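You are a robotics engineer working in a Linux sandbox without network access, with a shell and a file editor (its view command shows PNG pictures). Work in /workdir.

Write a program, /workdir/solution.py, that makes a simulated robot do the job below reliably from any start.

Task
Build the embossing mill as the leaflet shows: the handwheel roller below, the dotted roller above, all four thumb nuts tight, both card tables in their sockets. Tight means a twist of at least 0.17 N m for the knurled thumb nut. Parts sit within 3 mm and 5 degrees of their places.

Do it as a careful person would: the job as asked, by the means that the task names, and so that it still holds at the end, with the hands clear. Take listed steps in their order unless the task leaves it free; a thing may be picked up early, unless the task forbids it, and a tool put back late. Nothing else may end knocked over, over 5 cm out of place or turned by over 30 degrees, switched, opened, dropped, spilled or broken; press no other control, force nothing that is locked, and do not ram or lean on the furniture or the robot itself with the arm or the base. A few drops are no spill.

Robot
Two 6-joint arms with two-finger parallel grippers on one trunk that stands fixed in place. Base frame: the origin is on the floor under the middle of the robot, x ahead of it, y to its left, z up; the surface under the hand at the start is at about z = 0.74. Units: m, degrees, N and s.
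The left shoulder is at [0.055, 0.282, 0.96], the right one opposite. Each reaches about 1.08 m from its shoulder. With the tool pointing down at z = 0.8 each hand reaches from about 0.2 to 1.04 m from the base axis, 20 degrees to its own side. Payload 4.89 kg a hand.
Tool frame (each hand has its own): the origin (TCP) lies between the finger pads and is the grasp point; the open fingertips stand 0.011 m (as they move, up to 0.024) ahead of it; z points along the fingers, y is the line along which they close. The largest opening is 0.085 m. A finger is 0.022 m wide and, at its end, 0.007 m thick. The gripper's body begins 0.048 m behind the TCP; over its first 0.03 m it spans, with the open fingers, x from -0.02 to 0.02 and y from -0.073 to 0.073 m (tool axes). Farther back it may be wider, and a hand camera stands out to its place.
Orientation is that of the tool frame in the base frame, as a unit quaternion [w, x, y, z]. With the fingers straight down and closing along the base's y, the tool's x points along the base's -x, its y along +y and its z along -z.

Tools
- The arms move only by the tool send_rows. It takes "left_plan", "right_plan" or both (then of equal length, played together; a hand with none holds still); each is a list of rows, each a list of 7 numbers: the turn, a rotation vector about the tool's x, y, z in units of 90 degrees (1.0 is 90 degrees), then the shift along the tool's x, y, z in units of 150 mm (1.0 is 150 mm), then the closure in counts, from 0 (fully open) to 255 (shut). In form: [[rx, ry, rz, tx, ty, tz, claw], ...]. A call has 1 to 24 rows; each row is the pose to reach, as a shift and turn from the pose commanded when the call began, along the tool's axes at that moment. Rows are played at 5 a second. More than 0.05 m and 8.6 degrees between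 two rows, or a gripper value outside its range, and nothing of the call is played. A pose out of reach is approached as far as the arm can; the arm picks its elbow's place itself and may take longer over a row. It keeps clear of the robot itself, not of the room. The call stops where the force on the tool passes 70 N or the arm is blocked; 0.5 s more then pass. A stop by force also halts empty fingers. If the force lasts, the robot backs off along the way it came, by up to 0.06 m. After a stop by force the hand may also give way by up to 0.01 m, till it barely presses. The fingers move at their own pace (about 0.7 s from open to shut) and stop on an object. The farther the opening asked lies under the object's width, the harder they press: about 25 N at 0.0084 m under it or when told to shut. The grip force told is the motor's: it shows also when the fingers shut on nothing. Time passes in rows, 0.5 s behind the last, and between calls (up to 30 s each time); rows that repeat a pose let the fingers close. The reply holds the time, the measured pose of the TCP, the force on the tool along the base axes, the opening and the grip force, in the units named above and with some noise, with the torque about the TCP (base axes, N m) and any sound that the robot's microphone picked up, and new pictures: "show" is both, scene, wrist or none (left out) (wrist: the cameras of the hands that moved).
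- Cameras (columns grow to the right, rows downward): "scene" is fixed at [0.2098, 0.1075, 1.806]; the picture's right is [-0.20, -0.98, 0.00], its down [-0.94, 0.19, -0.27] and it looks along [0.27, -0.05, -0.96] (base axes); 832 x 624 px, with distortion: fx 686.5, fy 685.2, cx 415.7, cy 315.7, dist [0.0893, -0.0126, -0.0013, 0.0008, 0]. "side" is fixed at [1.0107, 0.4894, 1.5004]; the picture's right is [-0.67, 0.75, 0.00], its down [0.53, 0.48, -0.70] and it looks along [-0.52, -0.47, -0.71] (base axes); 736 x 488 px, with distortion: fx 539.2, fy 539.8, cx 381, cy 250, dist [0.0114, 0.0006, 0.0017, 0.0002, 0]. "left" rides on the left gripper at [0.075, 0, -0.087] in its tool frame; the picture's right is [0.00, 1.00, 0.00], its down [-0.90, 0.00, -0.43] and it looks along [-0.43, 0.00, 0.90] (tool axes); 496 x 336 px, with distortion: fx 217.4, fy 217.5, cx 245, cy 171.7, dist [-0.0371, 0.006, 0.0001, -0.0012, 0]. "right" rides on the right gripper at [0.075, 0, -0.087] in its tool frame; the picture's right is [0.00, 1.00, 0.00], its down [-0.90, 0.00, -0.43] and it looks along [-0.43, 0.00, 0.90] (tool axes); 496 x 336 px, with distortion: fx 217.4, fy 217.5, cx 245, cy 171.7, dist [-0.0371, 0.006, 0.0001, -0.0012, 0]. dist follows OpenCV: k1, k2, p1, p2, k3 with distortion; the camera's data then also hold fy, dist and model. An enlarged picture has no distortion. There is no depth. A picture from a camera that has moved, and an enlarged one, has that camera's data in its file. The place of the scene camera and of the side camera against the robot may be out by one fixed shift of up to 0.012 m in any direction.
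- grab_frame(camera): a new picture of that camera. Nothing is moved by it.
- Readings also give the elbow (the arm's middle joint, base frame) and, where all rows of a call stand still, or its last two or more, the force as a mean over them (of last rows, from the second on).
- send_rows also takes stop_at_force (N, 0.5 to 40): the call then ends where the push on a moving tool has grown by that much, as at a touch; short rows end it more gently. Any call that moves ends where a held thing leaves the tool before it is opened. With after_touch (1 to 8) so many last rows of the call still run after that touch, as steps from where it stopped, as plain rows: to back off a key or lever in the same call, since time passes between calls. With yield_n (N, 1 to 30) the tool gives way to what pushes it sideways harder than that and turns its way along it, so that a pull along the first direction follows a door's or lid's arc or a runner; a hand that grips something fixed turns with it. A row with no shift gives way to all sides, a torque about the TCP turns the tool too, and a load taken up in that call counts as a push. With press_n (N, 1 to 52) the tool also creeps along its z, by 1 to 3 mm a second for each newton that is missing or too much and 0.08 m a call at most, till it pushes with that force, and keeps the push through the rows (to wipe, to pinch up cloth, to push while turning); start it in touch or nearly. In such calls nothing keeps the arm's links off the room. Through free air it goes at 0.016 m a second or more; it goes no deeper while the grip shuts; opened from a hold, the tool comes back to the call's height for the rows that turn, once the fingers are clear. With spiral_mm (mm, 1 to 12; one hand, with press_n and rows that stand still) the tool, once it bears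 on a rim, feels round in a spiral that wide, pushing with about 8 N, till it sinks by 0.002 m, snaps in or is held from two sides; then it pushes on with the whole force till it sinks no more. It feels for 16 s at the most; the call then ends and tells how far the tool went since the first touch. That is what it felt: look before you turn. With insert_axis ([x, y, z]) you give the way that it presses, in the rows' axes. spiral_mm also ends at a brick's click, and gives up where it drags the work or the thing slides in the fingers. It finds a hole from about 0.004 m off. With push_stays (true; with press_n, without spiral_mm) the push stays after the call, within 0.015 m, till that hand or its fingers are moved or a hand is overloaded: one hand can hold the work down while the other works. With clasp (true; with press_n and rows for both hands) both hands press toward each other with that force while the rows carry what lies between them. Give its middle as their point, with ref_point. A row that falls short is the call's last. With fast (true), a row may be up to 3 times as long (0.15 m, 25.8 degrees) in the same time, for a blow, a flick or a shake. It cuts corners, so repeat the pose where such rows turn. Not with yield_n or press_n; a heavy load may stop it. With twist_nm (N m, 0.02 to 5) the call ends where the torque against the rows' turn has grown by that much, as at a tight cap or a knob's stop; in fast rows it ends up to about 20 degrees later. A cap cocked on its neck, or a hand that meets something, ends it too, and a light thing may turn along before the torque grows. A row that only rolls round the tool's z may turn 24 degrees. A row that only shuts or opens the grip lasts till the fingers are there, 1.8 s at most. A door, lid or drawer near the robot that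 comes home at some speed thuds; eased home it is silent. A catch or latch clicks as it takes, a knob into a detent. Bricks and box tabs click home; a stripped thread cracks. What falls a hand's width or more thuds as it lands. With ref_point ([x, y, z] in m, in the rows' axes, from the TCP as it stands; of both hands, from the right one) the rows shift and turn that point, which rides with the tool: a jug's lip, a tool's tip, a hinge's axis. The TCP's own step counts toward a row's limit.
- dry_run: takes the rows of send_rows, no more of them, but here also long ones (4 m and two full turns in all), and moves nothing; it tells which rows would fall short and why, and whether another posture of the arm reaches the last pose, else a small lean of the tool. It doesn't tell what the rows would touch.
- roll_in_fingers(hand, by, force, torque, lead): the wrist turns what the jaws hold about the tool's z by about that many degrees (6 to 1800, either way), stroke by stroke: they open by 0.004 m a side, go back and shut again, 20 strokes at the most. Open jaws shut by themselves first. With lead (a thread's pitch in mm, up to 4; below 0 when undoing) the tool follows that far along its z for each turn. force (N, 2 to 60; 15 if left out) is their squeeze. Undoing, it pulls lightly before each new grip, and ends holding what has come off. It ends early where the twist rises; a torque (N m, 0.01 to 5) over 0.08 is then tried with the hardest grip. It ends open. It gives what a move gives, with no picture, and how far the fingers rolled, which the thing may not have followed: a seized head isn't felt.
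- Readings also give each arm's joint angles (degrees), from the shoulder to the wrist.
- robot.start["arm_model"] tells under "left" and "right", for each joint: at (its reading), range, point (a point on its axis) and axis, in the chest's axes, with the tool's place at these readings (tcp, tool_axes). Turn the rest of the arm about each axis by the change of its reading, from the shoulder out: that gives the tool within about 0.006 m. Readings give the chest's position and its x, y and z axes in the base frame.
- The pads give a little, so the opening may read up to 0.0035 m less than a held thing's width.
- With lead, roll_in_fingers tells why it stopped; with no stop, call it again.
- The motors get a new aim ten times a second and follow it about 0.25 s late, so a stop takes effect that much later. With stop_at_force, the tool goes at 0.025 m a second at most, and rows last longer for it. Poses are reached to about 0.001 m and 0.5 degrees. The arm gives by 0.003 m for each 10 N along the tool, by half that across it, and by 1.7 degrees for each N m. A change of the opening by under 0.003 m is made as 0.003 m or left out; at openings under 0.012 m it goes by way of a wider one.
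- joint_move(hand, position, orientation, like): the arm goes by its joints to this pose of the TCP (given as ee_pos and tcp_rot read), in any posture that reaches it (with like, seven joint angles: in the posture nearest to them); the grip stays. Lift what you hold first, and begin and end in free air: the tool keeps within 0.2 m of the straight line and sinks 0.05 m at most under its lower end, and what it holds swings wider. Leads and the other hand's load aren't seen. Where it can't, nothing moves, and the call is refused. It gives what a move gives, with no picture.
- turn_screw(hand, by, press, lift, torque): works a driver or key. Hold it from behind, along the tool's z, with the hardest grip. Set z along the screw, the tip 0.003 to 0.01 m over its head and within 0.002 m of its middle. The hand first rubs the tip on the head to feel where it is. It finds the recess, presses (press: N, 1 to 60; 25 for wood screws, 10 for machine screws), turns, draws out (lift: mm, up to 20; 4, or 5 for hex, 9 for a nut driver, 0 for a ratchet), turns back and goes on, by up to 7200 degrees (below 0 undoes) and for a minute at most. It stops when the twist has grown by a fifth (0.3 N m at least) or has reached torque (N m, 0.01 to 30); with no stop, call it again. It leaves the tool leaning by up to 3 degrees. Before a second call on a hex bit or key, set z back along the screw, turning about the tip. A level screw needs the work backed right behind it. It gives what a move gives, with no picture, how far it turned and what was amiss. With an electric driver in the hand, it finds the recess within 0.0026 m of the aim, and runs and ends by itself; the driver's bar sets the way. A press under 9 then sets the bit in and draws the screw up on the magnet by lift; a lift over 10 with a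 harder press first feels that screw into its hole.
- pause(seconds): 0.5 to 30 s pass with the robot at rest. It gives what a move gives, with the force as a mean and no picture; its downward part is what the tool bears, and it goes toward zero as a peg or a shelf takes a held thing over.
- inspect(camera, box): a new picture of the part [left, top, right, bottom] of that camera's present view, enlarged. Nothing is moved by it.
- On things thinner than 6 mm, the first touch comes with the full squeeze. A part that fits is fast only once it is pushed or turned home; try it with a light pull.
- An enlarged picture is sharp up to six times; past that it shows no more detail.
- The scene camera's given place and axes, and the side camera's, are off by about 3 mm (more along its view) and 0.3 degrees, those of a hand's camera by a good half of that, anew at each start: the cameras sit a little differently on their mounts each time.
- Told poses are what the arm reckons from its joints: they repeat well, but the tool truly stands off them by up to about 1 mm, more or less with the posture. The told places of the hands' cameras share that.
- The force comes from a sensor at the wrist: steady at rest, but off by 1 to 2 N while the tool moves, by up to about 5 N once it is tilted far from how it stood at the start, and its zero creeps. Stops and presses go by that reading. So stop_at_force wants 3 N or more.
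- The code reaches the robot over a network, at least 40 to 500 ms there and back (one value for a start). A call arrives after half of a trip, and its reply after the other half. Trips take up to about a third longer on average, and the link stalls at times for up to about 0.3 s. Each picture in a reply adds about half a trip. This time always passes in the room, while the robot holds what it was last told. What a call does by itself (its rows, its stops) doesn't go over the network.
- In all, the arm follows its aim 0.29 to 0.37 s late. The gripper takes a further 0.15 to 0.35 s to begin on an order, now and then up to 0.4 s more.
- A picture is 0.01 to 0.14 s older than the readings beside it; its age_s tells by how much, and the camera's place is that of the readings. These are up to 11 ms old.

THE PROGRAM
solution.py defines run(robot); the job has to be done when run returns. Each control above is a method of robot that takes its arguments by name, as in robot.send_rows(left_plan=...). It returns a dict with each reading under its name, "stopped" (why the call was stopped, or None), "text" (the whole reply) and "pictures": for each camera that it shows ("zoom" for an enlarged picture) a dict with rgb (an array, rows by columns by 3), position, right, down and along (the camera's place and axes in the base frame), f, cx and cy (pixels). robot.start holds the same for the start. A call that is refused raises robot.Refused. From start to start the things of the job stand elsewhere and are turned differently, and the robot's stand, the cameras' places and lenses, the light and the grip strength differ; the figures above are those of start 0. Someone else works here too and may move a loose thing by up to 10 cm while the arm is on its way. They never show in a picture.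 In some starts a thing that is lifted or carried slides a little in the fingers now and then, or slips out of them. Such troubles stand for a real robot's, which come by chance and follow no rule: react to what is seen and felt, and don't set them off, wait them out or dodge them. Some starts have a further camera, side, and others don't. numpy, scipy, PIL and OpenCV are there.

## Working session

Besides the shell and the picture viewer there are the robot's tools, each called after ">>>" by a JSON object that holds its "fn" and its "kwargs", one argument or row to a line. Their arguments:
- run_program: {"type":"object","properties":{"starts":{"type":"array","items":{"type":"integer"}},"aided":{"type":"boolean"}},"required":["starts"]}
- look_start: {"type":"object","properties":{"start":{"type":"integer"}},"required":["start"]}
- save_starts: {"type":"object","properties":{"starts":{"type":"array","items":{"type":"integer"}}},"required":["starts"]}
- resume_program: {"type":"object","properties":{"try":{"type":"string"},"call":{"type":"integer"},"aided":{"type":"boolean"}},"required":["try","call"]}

Start 0 reads:
clock: 0.0
left_ee_pos: [0.6239, 0.263, 1.0049]
left_tcp_rot: [0.001, 0.001, 1.0, -0.001]
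left_force: [0.0, 0.0, 0.0]
left_ft_torque: [0.0, 0.0, 0.0]
left_width: 0.0851
left_finger_force: 0.0
left_joint angles: [2.3, 13.4, 0.0, 95.4, 108.9, 89.9, 2.2]
left_elbow: [0.1581, 0.409, 1.3732]
right_ee_pos: [0.5936, -0.3259, 1.0726]
right_tcp_rot: [-0.001, -0.001, 1.0, 0.001]
right_force: [0.0, 0.0, 0.0]
right_ft_torque: [0.0, 0.0, 0.0]
right_width: 0.0851
right_finger_force: 0.0
right_joint angles: [-4.4, 5.3, 0.0, 94.8, 100.0, 90.0, -4.5]
right_elbow: [0.0998, -0.4159, 1.383]
chest position: [0.0001, -0.0001, 0.96]
chest axes: [[1.0, 0.0004, 0.0], [-0.0004, 1.0, 0.0], [0.0, 0.0, 1.0]]
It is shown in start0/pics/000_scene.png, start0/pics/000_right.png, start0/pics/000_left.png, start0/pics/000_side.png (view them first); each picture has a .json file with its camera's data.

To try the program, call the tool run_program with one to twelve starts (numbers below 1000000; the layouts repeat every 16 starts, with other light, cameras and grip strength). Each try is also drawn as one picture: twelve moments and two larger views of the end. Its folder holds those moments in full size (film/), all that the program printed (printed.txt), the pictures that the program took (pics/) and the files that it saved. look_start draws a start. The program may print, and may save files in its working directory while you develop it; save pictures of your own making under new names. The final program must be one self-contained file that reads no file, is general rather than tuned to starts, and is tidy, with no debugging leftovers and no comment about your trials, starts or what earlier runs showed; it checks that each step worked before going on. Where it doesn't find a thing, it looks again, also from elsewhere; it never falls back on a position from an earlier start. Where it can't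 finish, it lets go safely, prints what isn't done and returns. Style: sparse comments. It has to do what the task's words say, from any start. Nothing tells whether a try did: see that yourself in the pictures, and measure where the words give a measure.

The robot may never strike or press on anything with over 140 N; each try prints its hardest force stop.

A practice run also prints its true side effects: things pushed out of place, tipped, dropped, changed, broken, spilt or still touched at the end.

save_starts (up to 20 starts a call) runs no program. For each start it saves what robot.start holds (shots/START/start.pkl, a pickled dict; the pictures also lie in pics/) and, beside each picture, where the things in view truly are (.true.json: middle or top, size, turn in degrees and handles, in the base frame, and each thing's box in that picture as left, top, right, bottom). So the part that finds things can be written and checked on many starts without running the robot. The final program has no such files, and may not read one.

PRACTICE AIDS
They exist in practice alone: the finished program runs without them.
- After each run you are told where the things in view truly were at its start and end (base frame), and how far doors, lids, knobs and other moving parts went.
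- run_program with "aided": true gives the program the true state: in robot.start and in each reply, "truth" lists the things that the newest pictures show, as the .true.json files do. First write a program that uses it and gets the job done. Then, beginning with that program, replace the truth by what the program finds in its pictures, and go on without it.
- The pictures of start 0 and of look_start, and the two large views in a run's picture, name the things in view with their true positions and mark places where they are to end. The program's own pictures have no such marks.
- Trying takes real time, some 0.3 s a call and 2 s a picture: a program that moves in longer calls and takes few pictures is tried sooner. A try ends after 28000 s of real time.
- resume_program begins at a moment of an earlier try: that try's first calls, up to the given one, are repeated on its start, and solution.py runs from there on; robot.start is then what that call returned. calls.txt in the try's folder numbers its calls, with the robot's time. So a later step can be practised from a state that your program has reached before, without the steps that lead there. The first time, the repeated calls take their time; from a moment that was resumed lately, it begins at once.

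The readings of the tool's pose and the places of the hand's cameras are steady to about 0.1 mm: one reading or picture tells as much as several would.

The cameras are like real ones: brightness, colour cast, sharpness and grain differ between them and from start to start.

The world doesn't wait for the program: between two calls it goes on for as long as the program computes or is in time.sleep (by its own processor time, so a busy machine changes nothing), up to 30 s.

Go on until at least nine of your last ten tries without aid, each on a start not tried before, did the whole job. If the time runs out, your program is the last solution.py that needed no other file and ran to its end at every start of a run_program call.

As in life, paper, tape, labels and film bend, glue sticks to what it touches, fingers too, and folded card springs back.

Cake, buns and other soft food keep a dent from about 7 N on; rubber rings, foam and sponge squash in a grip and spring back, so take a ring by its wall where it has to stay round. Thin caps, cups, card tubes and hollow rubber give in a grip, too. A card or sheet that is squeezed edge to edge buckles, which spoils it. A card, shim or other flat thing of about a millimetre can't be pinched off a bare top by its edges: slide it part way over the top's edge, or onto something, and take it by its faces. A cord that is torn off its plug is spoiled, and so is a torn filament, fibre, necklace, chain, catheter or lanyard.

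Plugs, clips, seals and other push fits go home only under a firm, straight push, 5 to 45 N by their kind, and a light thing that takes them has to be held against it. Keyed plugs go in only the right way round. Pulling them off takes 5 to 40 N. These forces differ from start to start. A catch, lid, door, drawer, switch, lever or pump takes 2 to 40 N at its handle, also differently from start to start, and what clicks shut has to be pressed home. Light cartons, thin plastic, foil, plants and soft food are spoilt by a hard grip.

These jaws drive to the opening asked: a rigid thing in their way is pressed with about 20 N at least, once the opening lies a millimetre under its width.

```bash
cd /workdir; ls -laR . | head -60; cat start0/pics/*.json | head -150; nproc; free -g; python3 -c "import cv2, scipy, numpy; print(cv2.__version__, scipy.__version__, numpy.__version__)"
```

```text
.:
total 16
drwxr-xr-x  4 agent agent 4096 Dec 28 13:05 .
drwxr-xr-x 22 root  root  4096 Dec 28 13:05 ..
drwxr-xr-x  2 agent agent 4096 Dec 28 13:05 pics
drwxr-xr-x  3 agent agent 4096 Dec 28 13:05 start0

./pics:
total 8
drwxr-xr-x 2 agent agent 4096 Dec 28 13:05 .
drwxr-xr-x 4 agent agent 4096 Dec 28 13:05 ..

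./start0:
total 12
drwxr-xr-x 3 agent agent 4096 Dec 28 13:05 .
drwxr-xr-x 4 agent agent 4096 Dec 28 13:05 ..
drwxr-xr-x 2 agent agent 4096 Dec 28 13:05 pics

./start0/pics:
total 1520
drwxr-xr-x 2 agent agent   4096 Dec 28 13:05 .
drwxr-xr-x 3 agent agent   4096 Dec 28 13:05 ..
-rw-r--r-- 1 agent agent    272 Jan  1  1970 000_left.json
-rw-r--r-- 1 agent agent 220116 Jan  1  1970 000_left.png
-rw-r--r-- 1 agent agent    275 Jan  1  1970 000_right.json
-rw-r--r-- 1 agent agent 232811 Jan  1  1970 000_right.png
-rw-r--r-- 1 agent agent    273 Jan  1  1970 000_scene.json
-rw-r--r-- 1 agent agent 596713 Jan  1  1970 000_scene.png
-rw-r--r-- 1 agent agent    275 Jan  1  1970 000_side.json
-rw-r--r-- 1 agent agent 476549 Jan  1  1970 000_side.png
{"position": [0.549, 0.2631, 1.0928], "right": [0.001, 1.0, -0.0033], "down": [0.9025, 0.0006, 0.4307], "along": [0.4307, -0.0035, -0.9025], "f": 217.4, "cx": 245.0, "cy": 171.7, "fy": 217.5, "dist": [-0.0371, 0.006, 0.0001, -0.0012, 0], "model": "radial", "age_s": 0.092}{"position": [0.518, -0.3269, 1.1601], "right": [-0.0017, 1.0, -0.0015], "down": [0.9036, 0.0022, 0.4285], "along": [0.4285, -0.0007, -0.9036], "f": 217.4, "cx": 245.0, "cy": 171.7, "fy": 217.5, "dist": [-0.0371, 0.006, 0.0001, -0.0012, 0], "model": "radial", "age_s": 0.121}{"position": [0.2098, 0.1075, 1.806], "right": [-0.199, -0.98, 0.0], "down": [-0.9423, 0.1914, -0.2745], "along": [0.269, -0.0546, -0.9616], "f": 686.5, "cx": 415.7, "cy": 315.7, "fy": 685.2, "dist": [0.0893, -0.0126, -0.0013, 0.0008, 0], "model": "radial", "age_s": 0.122}{"position": [1.0107, 0.4894, 1.5004], "right": [-0.6668, 0.7453, 0.0], "down": [0.5323, 0.4763, -0.6998], "along": [-0.5216, -0.4666, -0.7143], "f": 539.2, "cx": 381.0, "cy": 250.0, "fy": 539.8, "dist": [0.0114, 0.0006, 0.0017,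 0.0002, 0], "model": "radial", "age_s": 0.115}2
               total        used        free      shared  buff/cache   available
Mem:               3           0           3           0           0           3
Swap:              0           0           0
4.12.0 1.16.1 2.3.5
```

View /workdir/start0/pics/000_scene.png

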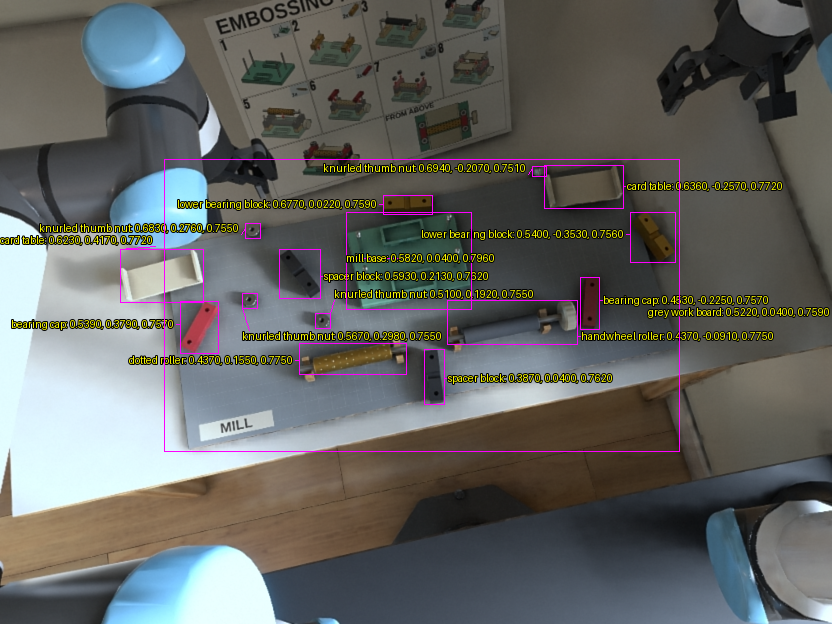

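View /workdir/start0/pics/000_side.png

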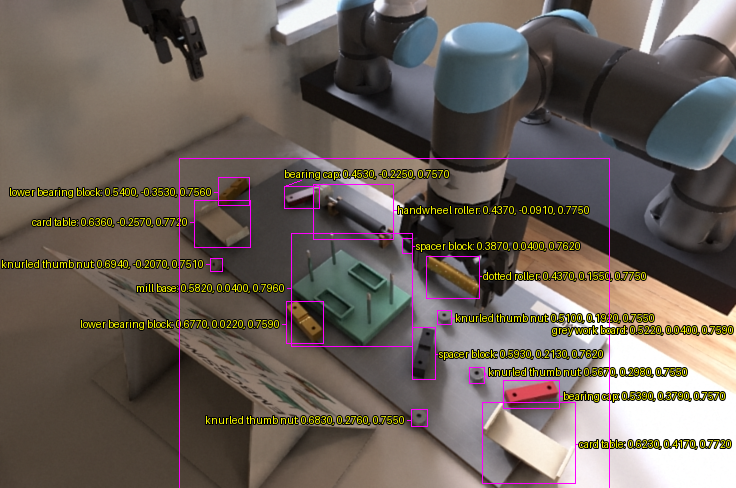

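View /workdir/start0/pics/000_left.png

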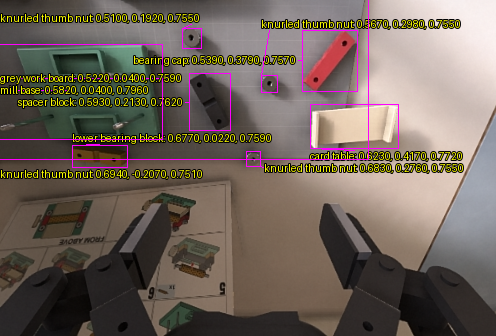

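View /workdir/start0/pics/000_right.png

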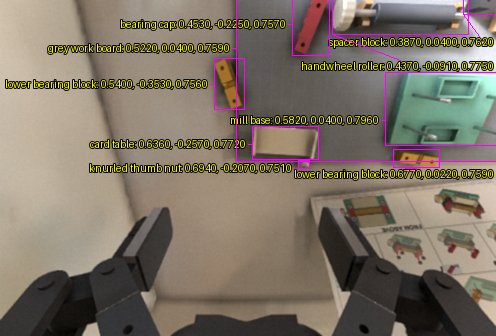

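>>> {"fn": "save_starts", "kwargs": {
  "starts": [0,1,2,3,4,5,6,7,8,9,10,11,12,13,14,15]
}}

```text
shots/0: start.pkl, pics/000_scene.true.json, pics/000_right.true.json, pics/000_left.true.json, pics/000_side.true.json
shots/1: start.pkl, pics/000_scene.true.json, pics/000_right.true.json, pics/000_left.true.json, pics/000_side.true.json
shots/2: start.pkl, pics/000_scene.true.json, pics/000_right.true.json, pics/000_left.true.json, pics/000_side.true.json
shots/3: start.pkl, pics/000_scene.true.json, pics/000_right.true.json, pics/000_left.true.json, pics/000_side.true.json
shots/4: start.pkl, pics/000_scene.true.json, pics/000_right.true.json, pics/000_left.true.json, pics/000_side.true.json
shots/5: start.pkl, pics/000_scene.true.json, pics/000_right.true.json, pics/000_left.true.json, pics/000_side.true.json
shots/6: start.pkl, pics/000_scene.true.json, pics/000_right.true.json, pics/000_left.true.json, pics/000_side.true.json
shots/7: start.pkl, pics/000_scene.true.json, pics/000_right.true.json, pics/000_left.true.json, pics/000_side.true.json
shots/8: start.pkl, pics/000_scene.true.json, pics/000_right.true.json, pics/000_left.true.json, pics/000_side.true.json
shots/9: start.pkl, pics/000_scene.true.json, pics/000_right.true.json, pics/000_left.true.json, pics/000_side.true.json
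shots/10: start.pkl, pics/000_scene.true.json, pics/000_right.true.json, pics/000_left.true.json, pics/000_side.true.json
shots/11: start.pkl, pics/000_scene.true.json, pics/000_right.true.json, pics/000_left.true.json, pics/000_side.true.json
shots/12: start.pkl, pics/000_scene.true.json, pics/000_right.true.json, pics/000_left.true.json, pics/000_side.true.json
shots/13: start.pkl, pics/000_scene.true.json, pics/000_right.true.json, pics/000_left.true.json, pics/000_side.true.json
shots/14: start.pkl, pics/000_scene.true.json, pics/000_right.true.json, pics/000_left.true.json, pics/000_side.true.json
shots/15: start.pkl, pics/000_scene.true.json, pics/000_right.true.json, pics/000_left.true.json, pics/000_side.true.json
```

```bash
cd /workdir; ls shots/0 shots/0/pics; cat shots/0/pics/000_scene.true.json; python3 -c "
import pickle
d=pickle.load(open('shots/0/start.pkl','rb'))
for k,v in d.items():
    if k=='pictures':
        for c,p in v.items(): print(c,{a:(b.shape if hasattr(b,'shape') and b.size>10 else b) for a,b in p.items()})
    else: print(k,repr(v))
"
```

```text
shots/0:
pics
start.pkl

shots/0/pics:
000_left.json
000_left.png
000_left.true.json
000_right.json
000_right.png
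000_right.true.json
000_scene.json
000_scene.png
000_scene.true.json
000_side.json
000_side.png
000_side.true.json
{"time_s": 0.0, "things": [{"name": "lower bearing block", "centre": [0.677, 0.022, 0.759], "size": [0.02, 0.078, 0.02], "yaw": 172.0, "tilt": 0, "foot_top_z": [0.749, 0.769], "box": [383, 195, 432, 214]}, {"name": "lower bearing block", "centre": [0.54, -0.353, 0.756], "size": [0.02, 0.078, 0.02], "yaw": 112.0, "tilt": 15, "foot_top_z": [0.74, 0.772], "box": [630, 212, 675, 262]}, {"name": "spacer block", "centre": [0.593, 0.213, 0.762], "size": [0.02, 0.078, 0.026], "yaw": -64.0, "tilt": 0, "foot_top_z": [0.749, 0.775], "box": [279, 249, 320, 298]}, {"name": "spacer block", "centre": [0.387, 0.04, 0.762], "size": [0.02, 0.078, 0.026], "yaw": 85.0, "tilt": 0, "foot_top_z": [0.749, 0.775], "box": [424, 349, 444, 404]}, {"name": "bearing cap", "centre": [0.539, 0.379, 0.757], "size": [0.02, 0.078, 0.016], "yaw": 54.0, "tilt": 0, "foot_top_z": [0.749, 0.765], "box": [180, 301, 218, 353]}, {"name": "bearing cap", "centre": [0.453, -0.225, 0.757], "size": [0.02, 0.078, 0.016], "yaw": 71.0, "tilt": 0, "foot_top_z": [0.749, 0.765], "box": [580, 277, 599, 329]}, {"name": "handwheel roller", "centre": [0.437, -0.091, 0.775], "size": [0.196, 0.046, 0.046], "yaw": -90.0, "tilt": 0, "foot_top_z": [0.752, 0.798], "box": [447, 300, 577, 344]}, {"name": "dotted roller", "centre": [0.437, 0.155, 0.775], "size": [0.164, 0.026, 0.026], "yaw": -90.0, "tilt": 0, "foot_top_z": [0.762, 0.788], "box": [299, 343, 406, 374]}, {"name": "card table", "centre": [0.623, 0.417, 0.772], "size": [0.112, 0.05, 0.047], "yaw": -85.0, "tilt": 0, "foot_top_z": [0.749, 0.796], "box": [120, 249, 203, 302]}, {"name": "card table", "centre": [0.636, -0.257, 0.772], "size": [0.112, 0.05, 0.047], "yaw":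 -93.0, "tilt": 0, "foot_top_z": [0.749, 0.796], "box": [544, 165, 623, 208]}, {"name": "knurled thumb nut", "centre": [0.567, 0.298, 0.755], "size": [0.022, 0.022, 0.013], "yaw": -166.0, "tilt": 0, "foot_top_z": [0.749, 0.762], "box": [242, 293, 257, 308]}, {"name": "knurled thumb nut", "centre": [0.683, 0.276, 0.755], "size": [0.022, 0.022, 0.013], "yaw": 77.0, "tilt": 0, "foot_top_z": [0.749, 0.762], "box": [245, 223, 260, 238]}, {"name": "knurled thumb nut", "centre": [0.51, 0.192, 0.755], "size": [0.022, 0.022, 0.013], "yaw": -136.0, "tilt": 0, "foot_top_z": [0.749, 0.762], "box": [315, 313, 330, 328]}, {"name": "knurled thumb nut", "centre": [0.694, -0.207, 0.751], "size": [0.022, 0.022, 0.013], "yaw": 165.0, "tilt": 51, "foot_top_z": [0.737, 0.765], "box": [532, 166, 546, 176]}, {"name": "mill base", "centre": [0.582, 0.04, 0.796], "size": [0.176, 0.128, 0.094], "yaw": -90.0, "tilt": 0, "foot_top_z": [0.749, 0.843], "box": [346, 212, 471, 309]}, {"name": "grey work board", "centre": [0.522, 0.04, 0.759], "size": [0.76, 0.33, 0.039], "yaw": -90.0, "tilt": 0, "foot_top_z": [0.74, 0.779], "box": [164, 159, 679, 451]}]}stopped None
text 'clock: 0.0\nleft_ee_pos: [0.6239, 0.263, 1.0049]\nleft_tcp_rot: [0.001, 0.001, 1.0, -0.001]\nleft_force: [0.0, 0.0, 0.0]\nleft_ft_torque: [0.0, 0.0, 0.0]\nleft_width: 0.0851\nleft_finger_force: 0.0\nleft_joint angles: [2.3, 13.4, 0.0, 95.4, 108.9, 89.9, 2.2]\nleft_elbow: [0.1581, 0.409, 1.3732]\nright_ee_pos: [0.5936, -0.3259, 1.0726]\nright_tcp_rot: [-0.001, -0.001, 1.0, 0.001]\nright_force: [0.0, 0.0, 0.0]\nright_ft_torque: [0.0, 0.0, 0.0]\nright_width: 0.0851\nright_finger_force: 0.0\nright_joint angles: [-4.4, 5.3, 0.0, 94.8, 100.0, 90.0, -4.5]\nright_elbow: [0.0998, -0.4159, 1.383]\nchest position: [0.0001, -0.0001, 0.96]\nchest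 axes: [[1.0, 0.0004, 0.0], [-0.0004, 1.0, 0.0], [0.0, 0.0, 1.0]]'
clock 0.0
left_ee_pos [0.6239, 0.263, 1.0049]
left_tcp_rot [0.001, 0.001, 1.0, -0.001]
left_force [0.0, 0.0, 0.0]
left_ft_torque [0.0, 0.0, 0.0]
left_width 0.0851
left_finger_force 0.0
left_joint angles [2.3, 13.4, 0.0, 95.4, 108.9, 89.9, 2.2]
left_elbow [0.1581, 0.409, 1.3732]
right_ee_pos [0.5936, -0.3259, 1.0726]
right_tcp_rot [-0.001, -0.001, 1.0, 0.001]
right_force [0.0, 0.0, 0.0]
right_ft_torque [0.0, 0.0, 0.0]
right_width 0.0851
right_finger_force 0.0
right_joint angles [-4.4, 5.3, 0.0, 94.8, 100.0, 90.0, -4.5]
right_elbow [0.0998, -0.4159, 1.383]
chest position [0.0001, -0.0001, 0.96]
chest axes [[1.0, 0.0004, 0.0], [-0.0004, 1.0, 0.0], [0.0, 0.0, 1.0]]
scene {'position': array([0.2098, 0.1075, 1.806 ]), 'right': array([-0.199, -0.98 ,  0.   ]), 'down': array([-0.9423,  0.1914, -0.2745]), 'along': array([ 0.269 , -0.0546, -0.9616]), 'f': 686.5, 'cx': 415.7, 'cy': 315.7, 'fy': 685.2, 'dist': array([ 0.0893, -0.0126, -0.0013,  0.0008,  0.    ]), 'model': 'radial', 'age_s': 0.122, 'rgb': (624, 832, 3)}
right {'position': array([ 0.518 , -0.3269,  1.1601]), 'right': array([-0.0017,  1.    , -0.0015]), 'down': array([0.9036, 0.0022, 0.4285]), 'along': array([ 4.285e-01, -7.000e-04, -9.036e-01]), 'f': 217.4, 'cx': 245.0, 'cy': 171.7, 'fy': 217.5, 'dist': array([-0.0371,  0.006 ,  0.0001, -0.0012,  0.    ]), 'model': 'radial', 'age_s': 0.121, 'rgb': (336, 496, 3)}
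left {'position': array([0.549 , 0.2631, 1.0928]), 'right': array([ 0.001 ,  1.    , -0.0033]), 'down': array([9.025e-01, 6.000e-04, 4.307e-01]), 'along': array([ 0.4307, -0.0035, -0.9025]), 'f': 217.4, 'cx': 245.0, 'cy': 171.7, 'fy': 217.5, 'dist': array([-0.0371,  0.006 ,  0.0001, -0.0012,  0.    ]), 'model': 'radial', 'age_s': 0.092, 'rgb': (336, 496, 3)}
side {'position': array([1.0107, 0.4894, 1.5004]), 'right': array([-0.6668,  0.7453,  0.    ]), 'down': array([ 0.5323,  0.4763, -0.6998]), 'along': array([-0.5216, -0.4666, -0.7143]), 'f': 539.2, 'cx': 381.0, 'cy': 250.0, 'fy': 539.8, 'dist': array([0.0114, 0.0006, 0.0017, 0.0002, 0.    ]), 'model': 'radial', 'age_s': 0.115, 'rgb': (488, 736, 3)}
arm_model {'left': {'at': [2.31, 13.4, 0.0, 95.44, 108.89, 89.94, 2.24], 'range': [[-170.0, 170.0], [-95.0, 112.0], [0.0, 0.0], [2.0, 164.0], [-66.0, 273.0], [-170.0, 170.0], [-175.0, 175.0]], 'point': [[0.06, 0.42, 0.0], [0.0544, 0.2821, 0.0], [0.0544, 0.2821, 0.0], [0.1581, 0.409, 0.4134], [0.5288, 0.3941, 0.2869], [0.5237, 0.2672, 0.2869], [0.6237, 0.263, 0.187]], 'axis': [[0.0, 0.0, -1.0], [0.0404, 0.9992, 0.0], [0.0, 0.0, 0.0], [0.0404, 0.9992, 0.0], [-0.0404, -0.9992, 0.0], [0.9992, -0.0404, 0.0011], [-0.0011, 0.0011, 1.0]], 'slides': [False, False, False, False, False, False, False], 'tcp': [0.6239, 0.2628, 0.045], 'tool_axes': [[-1.0, 0.0013, -0.0011], [0.0013, 1.0, -0.0011], [0.0011, -0.0011, -1.0]]}, 'right': {'at': [-4.38, 5.26, 0.0, 94.8, 99.98, 89.95, -4.46], 'range': [[-170.0, 170.0], [-95.0, 112.0], [0.0, 0.0], [2.0, 164.0], [-66.0, 273.0], [-170.0, 170.0], [-175.0, 175.0]], 'point': [[0.06, -0.42, 0.0], [0.0705, -0.2824, 0.0], [0.0705, -0.2824, 0.0], [0.0994, -0.416, 0.4232], [0.4843, -0.4455, 0.3547], [0.494, -0.3188, 0.3547], [0.5935, -0.3264, 0.2546]], 'axis':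 [[0.0, 0.0, 1.0], [0.0764, 0.9971, 0.0], [0.0, 0.0, 0.0], [0.0764, 0.9971, 0.0], [-0.0764, -0.9971, 0.0], [-0.9971, 0.0764, 0.0014], [-0.0014, 0.001, -1.0]], 'slides': [False, False, False, False, False, False, False], 'tcp': [0.5933, -0.3262, 0.1125], 'tool_axes': [[-1.0, -0.0015, 0.0014], [-0.0015, 1.0, 0.001], [-0.0014, 0.001, -1.0]]}}
```

View /workdir/shots/0/pics/000_scene.png

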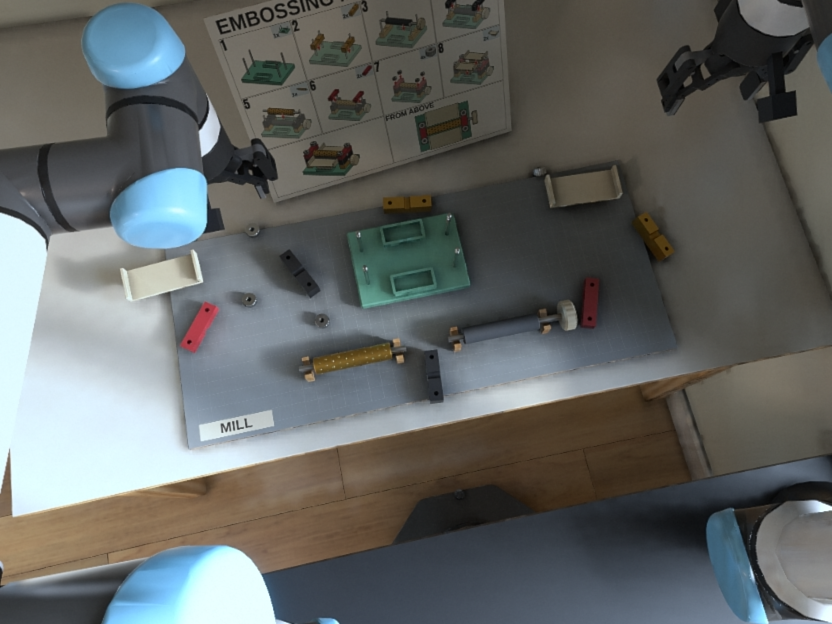

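```bash
cd /workdir; mkdir -p tmp; python3 -c "
import cv2,numpy as np
for g in range(4):
    ims=[cv2.imread(f'shots/{g*4+i}/pics/000_scene.png') for i in range(4)]
    for i,im in enumerate(ims): cv2.putText(im,str(g*4+i),(10,40),0,1.2,(0,0,255),2)
    print([im.shape for im in ims])
    ims=[cv2.resize(im,(832,624)) for im in ims]
    cv2.imwrite(f'tmp/m{g}.jpg',np.vstack([np.hstack(ims[:2]),np.hstack(ims[2:])]))
import json,pickle
for s in range(16):
    d=pickle.load(open(f'shots/{s}/start.pkl','rb'))
    T={}
    for c in ['scene','side','left','right']:
        try:
            for t in json.load(open(f'shots/{s}/pics/000_{c}.true.json'))['things']:
                T[(t['name'],tuple(t['centre']))]=t
        except Exception as e: pass
    print('start',s,list(d['pictures']),len(T), 'L',d['left_ee_pos'],'R',d['right_ee_pos'], d['chest position'], 'cam',d['pictures']['scene']['position'], d['pictures']['scene']['f'], d['pictures']['left']['f'])
    for t in T.values():
        if t['name'] in('mill base','grey work board','handwheel roller','dotted roller') or t['tilt']>0: print('    ',t['name'],t['centre'],t['size'],t['yaw'],t['tilt'],t['foot_top_z'])
"
```

```text
[(624, 832, 3), (624, 832, 3), (624, 832, 3), (624, 832, 3)]
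[(624, 832, 3), (624, 832, 3), (624, 832, 3), (624, 832, 3)]
[(624, 832, 3), (624, 832, 3), (624, 832, 3), (624, 832, 3)]
[(624, 832, 3), (624, 832, 3), (624, 832, 3), (624, 832, 3)]
start 0 ['scene', 'right', 'left', 'side'] 16 L [0.6239, 0.263, 1.0049] R [0.5936, -0.3259, 1.0726] [0.0001, -0.0001, 0.96] cam [0.2098 0.1075 1.806 ] 686.5 217.4
     lower bearing block [0.54, -0.353, 0.756] [0.02, 0.078, 0.02] 112.0 15 [0.74, 0.772]
     handwheel roller [0.437, -0.091, 0.775] [0.196, 0.046, 0.046] -90.0 0 [0.752, 0.798]
     dotted roller [0.437, 0.155, 0.775] [0.164, 0.026, 0.026] -90.0 0 [0.762, 0.788]
     knurled thumb nut [0.694, -0.207, 0.751] [0.022, 0.022, 0.013] 165.0 51 [0.737, 0.765]
     mill base [0.582, 0.04, 0.796] [0.176, 0.128, 0.094] -90.0 0 [0.749, 0.843]
     grey work board [0.522, 0.04, 0.759] [0.76, 0.33, 0.039] -90.0 0 [0.74, 0.779]
start 1 ['scene', 'right', 'left', 'side'] 16 L [0.5568, 0.0625, 1.0332] R [0.6145, -0.4198, 1.0194] [0.0001, -0.0001, 0.96] cam [ 0.1113 -0.066   1.8508] 657.8 217.4
     handwheel roller [0.337, -0.091, 0.775] [0.196, 0.046, 0.046] -90.0 0 [0.752, 0.798]
     dotted roller [0.337, 0.155, 0.775] [0.164, 0.026, 0.026] -90.0 0 [0.762, 0.788]
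     mill base [0.482, 0.04, 0.796] [0.176, 0.128, 0.094] -90.0 0 [0.749, 0.843]
start 2 ['scene', 'right', 'left', 'side'] 16 L [0.6774, 0.2315, 1.0529] R [0.5813, -0.3701, 1.0586] [-0.0, -0.0, 0.9599] cam [0.0696 0.1143 1.7805] 725.2 217.4
     spacer block [0.332, 0.149, 0.75] [0.02, 0.078, 0.026] -3.0 90 [0.74, 0.76]
     handwheel roller [0.374, -0.179, 0.767] [0.196, 0.046, 0.046] -78.0 4 [0.737, 0.796]
     dotted roller [0.437, 0.155, 0.775] [0.164, 0.026, 0.026] -90.0 0 [0.762, 0.788]
     knurled thumb nut [0.662, -0.35, 0.749] [0.022, 0.022, 0.013] 116.0 30 [0.737, 0.761]
     mill base [0.582, 0.04, 0.796] [0.176, 0.128, 0.094] -90.0 0 [0.749, 0.843]
start 3 ['scene', 'right', 'left', 'side'] 16 L [0.5492, 0.1147, 1.0321] R [0.4483, -0.3367, 1.0544] [0.0002, 0.0, 0.96] cam [0.6666 0.0277 2.1836] 829.8 217.4
     handwheel roller [0.49, -0.15, 0.767] [0.196, 0.046, 0.046] 99.0 4 [0.737, 0.796]
     dotted roller [0.537, 0.155, 0.775] [0.164, 0.026, 0.026] -90.0 0 [0.762, 0.788]
     grey work board [0.622, 0.04, 0.759] [0.76, 0.33, 0.039] -90.0 0 [0.74, 0.779]
     mill base [0.682, 0.04, 0.796] [0.176, 0.128, 0.094] -90.0 0 [0.749, 0.843]
start 4 ['scene', 'right', 'left', 'side'] 16 L [0.5981, 0.1853, 1.0367] R [0.6087, -0.2323, 1.0467] [-0.0001, 0.0001, 0.96] cam [0.0998 0.0149 1.7591] 692.9 217.4
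     spacer block [0.502, 0.451, 0.75] [0.02, 0.078, 0.026] 83.0 90 [0.74, 0.76]
     handwheel roller [0.331, 0.02, 0.767] [0.196, 0.046, 0.046] 87.0 4 [0.737, 0.796]
     dotted roller [0.387, 0.155, 0.775] [0.164, 0.026, 0.026] -90.0 0 [0.762, 0.788]
     knurled thumb nut [0.647, 0.386, 0.749] [0.022, 0.022, 0.013] 7.0 22 [0.738, 0.76]
     mill base [0.532, 0.04, 0.796] [0.176, 0.128, 0.094] -90.0 0 [0.749, 0.843]
start 5 ['scene', 'right', 'left', 'side'] 16 L [0.5363, 0.1621, 1.0604] R [0.6038, -0.3798, 1.0796] [0.0, 0.0002, 0.9601] cam [ 0.2647 -0.1443  1.8156] 660.7 217.4
     spacer block [0.637, -0.369, 0.75] [0.02, 0.078, 0.026] 75.0 90 [0.74, 0.76]
     handwheel roller [0.437, -0.091, 0.775] [0.196, 0.046, 0.046] -90.0 0 [0.752, 0.798]
     dotted roller [0.437, 0.155, 0.775] [0.164, 0.026, 0.026] -90.0 0 [0.762, 0.788]
     mill base [0.582, 0.04, 0.796] [0.176, 0.128, 0.094] -90.0 0 [0.749, 0.843]
     grey work board [0.522, 0.04, 0.759] [0.76, 0.33, 0.039] -90.0 0 [0.74, 0.779]
start 6 ['scene', 'right', 'left', 'side'] 16 L [0.5367, 0.1595, 1.0061] R [0.5542, -0.4305, 1.0407] [0.0, 0.0, 0.9599] cam [ 0.2152 -0.2277  1.7822] 686.3 217.4
     spacer block [0.693, 0.307, 0.761] [0.02, 0.078, 0.026] -98.0 12 [0.74, 0.782]
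     spacer block [0.594, -0.353, 0.76] [0.02, 0.078, 0.026] -44.0 11 [0.74, 0.78]
     handwheel roller [0.437, -0.091, 0.775] [0.196, 0.046, 0.046] -90.0 0 [0.752, 0.798]
     dotted roller [0.437, 0.155, 0.775] [0.164, 0.026, 0.026] -90.0 0 [0.762, 0.788]
     card table [0.559, 0.437, 0.769] [0.112, 0.05, 0.047] -112.0 12 [0.734, 0.805]
     mill base [0.582, 0.04, 0.796] [0.176, 0.128, 0.094] -90.0 0 [0.749, 0.843]
     grey work board [0.522, 0.04, 0.759] [0.76, 0.33, 0.039] -90.0 0 [0.74, 0.779]
start 7 ['scene', 'right', 'left', 'side'] 16 L [0.6244, 0.1816, 1.0597] R [0.527, -0.3085, 1.0749] [0.0001, -0.0001, 0.9601] cam [ 0.1277 -0.0101  1.7806] 829.8 217.4
     lower bearing block [0.698, -0.227, 0.757] [0.02, 0.078, 0.02] 78.0 10 [0.74, 0.774]
     bearing cap [0.355, 0.197, 0.756] [0.02, 0.078, 0.016] 123.0 12 [0.74, 0.771]
     handwheel roller [0.437, -0.091, 0.775] [0.196, 0.046, 0.046] -90.0 0 [0.752, 0.798]
     dotted roller [0.437, 0.155, 0.775] [0.164, 0.026, 0.026] -90.0 0 [0.762, 0.788]
     mill base [0.582, 0.04, 0.796] [0.176, 0.128, 0.094] -90.0 0 [0.749, 0.843]
start 8 ['scene', 'right', 'left', 'side'] 16 L [0.5344, 0.1692, 1.0308] R [0.5037, -0.337, 1.0544] [0.0, -0.0001, 0.9601] cam [0.1049 0.1155 1.7979] 680.7 217.4
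     bearing cap [0.652, 0.357, 0.754] [0.02, 0.078, 0.016] 139.0 11 [0.74, 0.768]
     handwheel roller [0.329, -0.134, 0.767] [0.196, 0.046, 0.046] -77.0 4 [0.737, 0.796]
     dotted roller [0.387, 0.155, 0.775] [0.164, 0.026, 0.026] -90.0 0 [0.762, 0.788]
     mill base [0.532, 0.04, 0.796] [0.176, 0.128, 0.094] -90.0 0 [0.749, 0.843]
     grey work board [0.472, 0.04, 0.759] [0.76, 0.33, 0.039] -90.0 0 [0.74, 0.779]
start 9 ['scene', 'right', 'left', 'side'] 16 L [0.5598, 0.0262, 1.0245] R [0.5608, -0.478, 1.0836] [-0.0001, 0.0001, 0.9601] cam [-0.013  -0.0031  1.4796] 406.5 217.4
     handwheel roller [0.337, -0.141, 0.775] [0.196, 0.046, 0.046] -90.0 0 [0.752, 0.798]
     dotted roller [0.337, 0.105, 0.775] [0.164, 0.026, 0.026] -90.0 0 [0.762, 0.788]
     mill base [0.482, -0.01, 0.796] [0.176, 0.128, 0.094] -90.0 0 [0.749, 0.843]
start 10 ['scene', 'right', 'left', 'side'] 16 L [0.549, 0.111, 1.0862] R [0.4382, -0.3493, 1.0325] [-0.0001, 0.0001, 0.96] cam [0.1448 0.0439 1.8695] 693.8 217.4
     lower bearing block [0.252, 0.135, 0.758] [0.02, 0.078, 0.02] -135.0 14 [0.74, 0.776]
     spacer block [0.253, -0.135, 0.762] [0.02, 0.078, 0.026] -49.0 14 [0.74, 0.783]
     handwheel roller [0.337, -0.091, 0.775] [0.196, 0.046, 0.046] -90.0 0 [0.752, 0.798]
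     dotted roller [0.337, 0.155, 0.775] [0.164, 0.026, 0.026] -90.0 0 [0.762, 0.788]
     card table [0.526, -0.353, 0.77] [0.112, 0.05, 0.047] -52.0 14 [0.733, 0.807]
     mill base [0.482, 0.04, 0.796] [0.176, 0.128, 0.094] -90.0 0 [0.749, 0.843]
start 11 ['scene', 'right', 'left', 'side'] 16 L [0.6761, 0.2059, 1.0355] R [0.586, -0.3743, 1.0291] [0.0001, -0.0001, 0.9603] cam [0.0961 0.0109 1.8295] 739.3 217.4
     handwheel roller [0.337, -0.091, 0.775] [0.196, 0.046, 0.046] -90.0 0 [0.752, 0.798]
     dotted roller [0.337, 0.155, 0.775] [0.164, 0.026, 0.026] -90.0 0 [0.762, 0.788]
     card table [0.604, -0.293, 0.769] [0.112, 0.05, 0.047] 147.0 12 [0.733, 0.805]
     mill base [0.482, 0.04, 0.796] [0.176, 0.128, 0.094] -90.0 0 [0.749, 0.843]
start 12 ['scene', 'right', 'left', 'side'] 16 L [0.6434, 0.3343, 1.0572] R [0.5648, -0.2867, 1.0726] [-0.0001, -0.0, 0.9601] cam [0.0593 0.0719 1.7438] 658.1 217.4
     spacer block [0.275, -0.017, 0.75] [0.02, 0.078, 0.026] 9.0 90 [0.74, 0.76]
     handwheel roller [0.33, 0.199, 0.767] [0.196, 0.046, 0.046] 90.0 4 [0.737, 0.796]
     dotted roller [0.387, 0.155, 0.775] [0.164, 0.026, 0.026] -90.0 0 [0.762, 0.788]
     mill base [0.532, 0.04, 0.796] [0.176, 0.128, 0.094] -90.0 0 [0.749, 0.843]
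start 13 ['scene', 'right', 'left', 'side'] 16 L [0.521, 0.2065, 1.0523] R [0.5644, -0.2733, 1.0618] [0.0, 0.0002, 0.9602] cam [0.1089 0.1426 2.146 ] 829.8 217.4
     handwheel roller [0.537, -0.091, 0.775] [0.196, 0.046, 0.046] -90.0 0 [0.752, 0.798]
     dotted roller [0.537, 0.155, 0.775] [0.164, 0.026, 0.026] -90.0 0 [0.762, 0.788]
     card table [0.77, 0.429, 0.771] [0.112, 0.05, 0.047] -102.0 16 [0.732, 0.81]
     card table [0.61, -0.383, 0.76] [0.112, 0.05, 0.047] -31.0 65 [0.728, 0.793]
     knurled thumb nut [0.446, -0.122, 0.751] [0.022, 0.022, 0.013] 93.0 90 [0.737, 0.764]
     grey work board [0.622, 0.04, 0.759] [0.76, 0.33, 0.039] -90.0 0 [0.74, 0.779]
     mill base [0.682, 0.04, 0.796] [0.176, 0.128, 0.094] -90.0 0 [0.749, 0.843]
start 14 ['scene', 'right', 'left', 'side'] 16 L [0.6438, 0.2351, 1.0739] R [0.5022, -0.2492, 1.0413] [-0.0001, 0.0001, 0.9599] cam [0.2121 0.1399 1.7973] 815.4 217.4
     bearing cap [0.463, 0.448, 0.75] [0.02, 0.078, 0.016] -149.0 90 [0.74, 0.76]
     handwheel roller [0.337, -0.091, 0.775] [0.196, 0.046, 0.046] -90.0 0 [0.752, 0.798]
     dotted roller [0.337, 0.155, 0.775] [0.164, 0.026, 0.026] -90.0 0 [0.762, 0.788]
     mill base [0.482, 0.04, 0.796] [0.176, 0.128, 0.094] -90.0 0 [0.749, 0.843]
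start 15 ['scene', 'right', 'left', 'side'] 16 L [0.5392, 0.1512, 1.0735] R [0.6739, -0.36, 1.0735] [0.0001, 0.0, 0.96] cam [ 0.2924 -0.153   1.8466] 709.5 217.4
     handwheel roller [0.437, -0.091, 0.775] [0.196, 0.046, 0.046] -90.0 0 [0.752, 0.798]
     dotted roller [0.437, 0.155, 0.775] [0.164, 0.026, 0.026] -90.0 0 [0.762, 0.788]
     mill base [0.582, 0.04, 0.796] [0.176, 0.128, 0.094] -90.0 0 [0.749, 0.843]
     grey work board [0.522, 0.04, 0.759] [0.76, 0.33, 0.039] -90.0 0 [0.74, 0.779]
```

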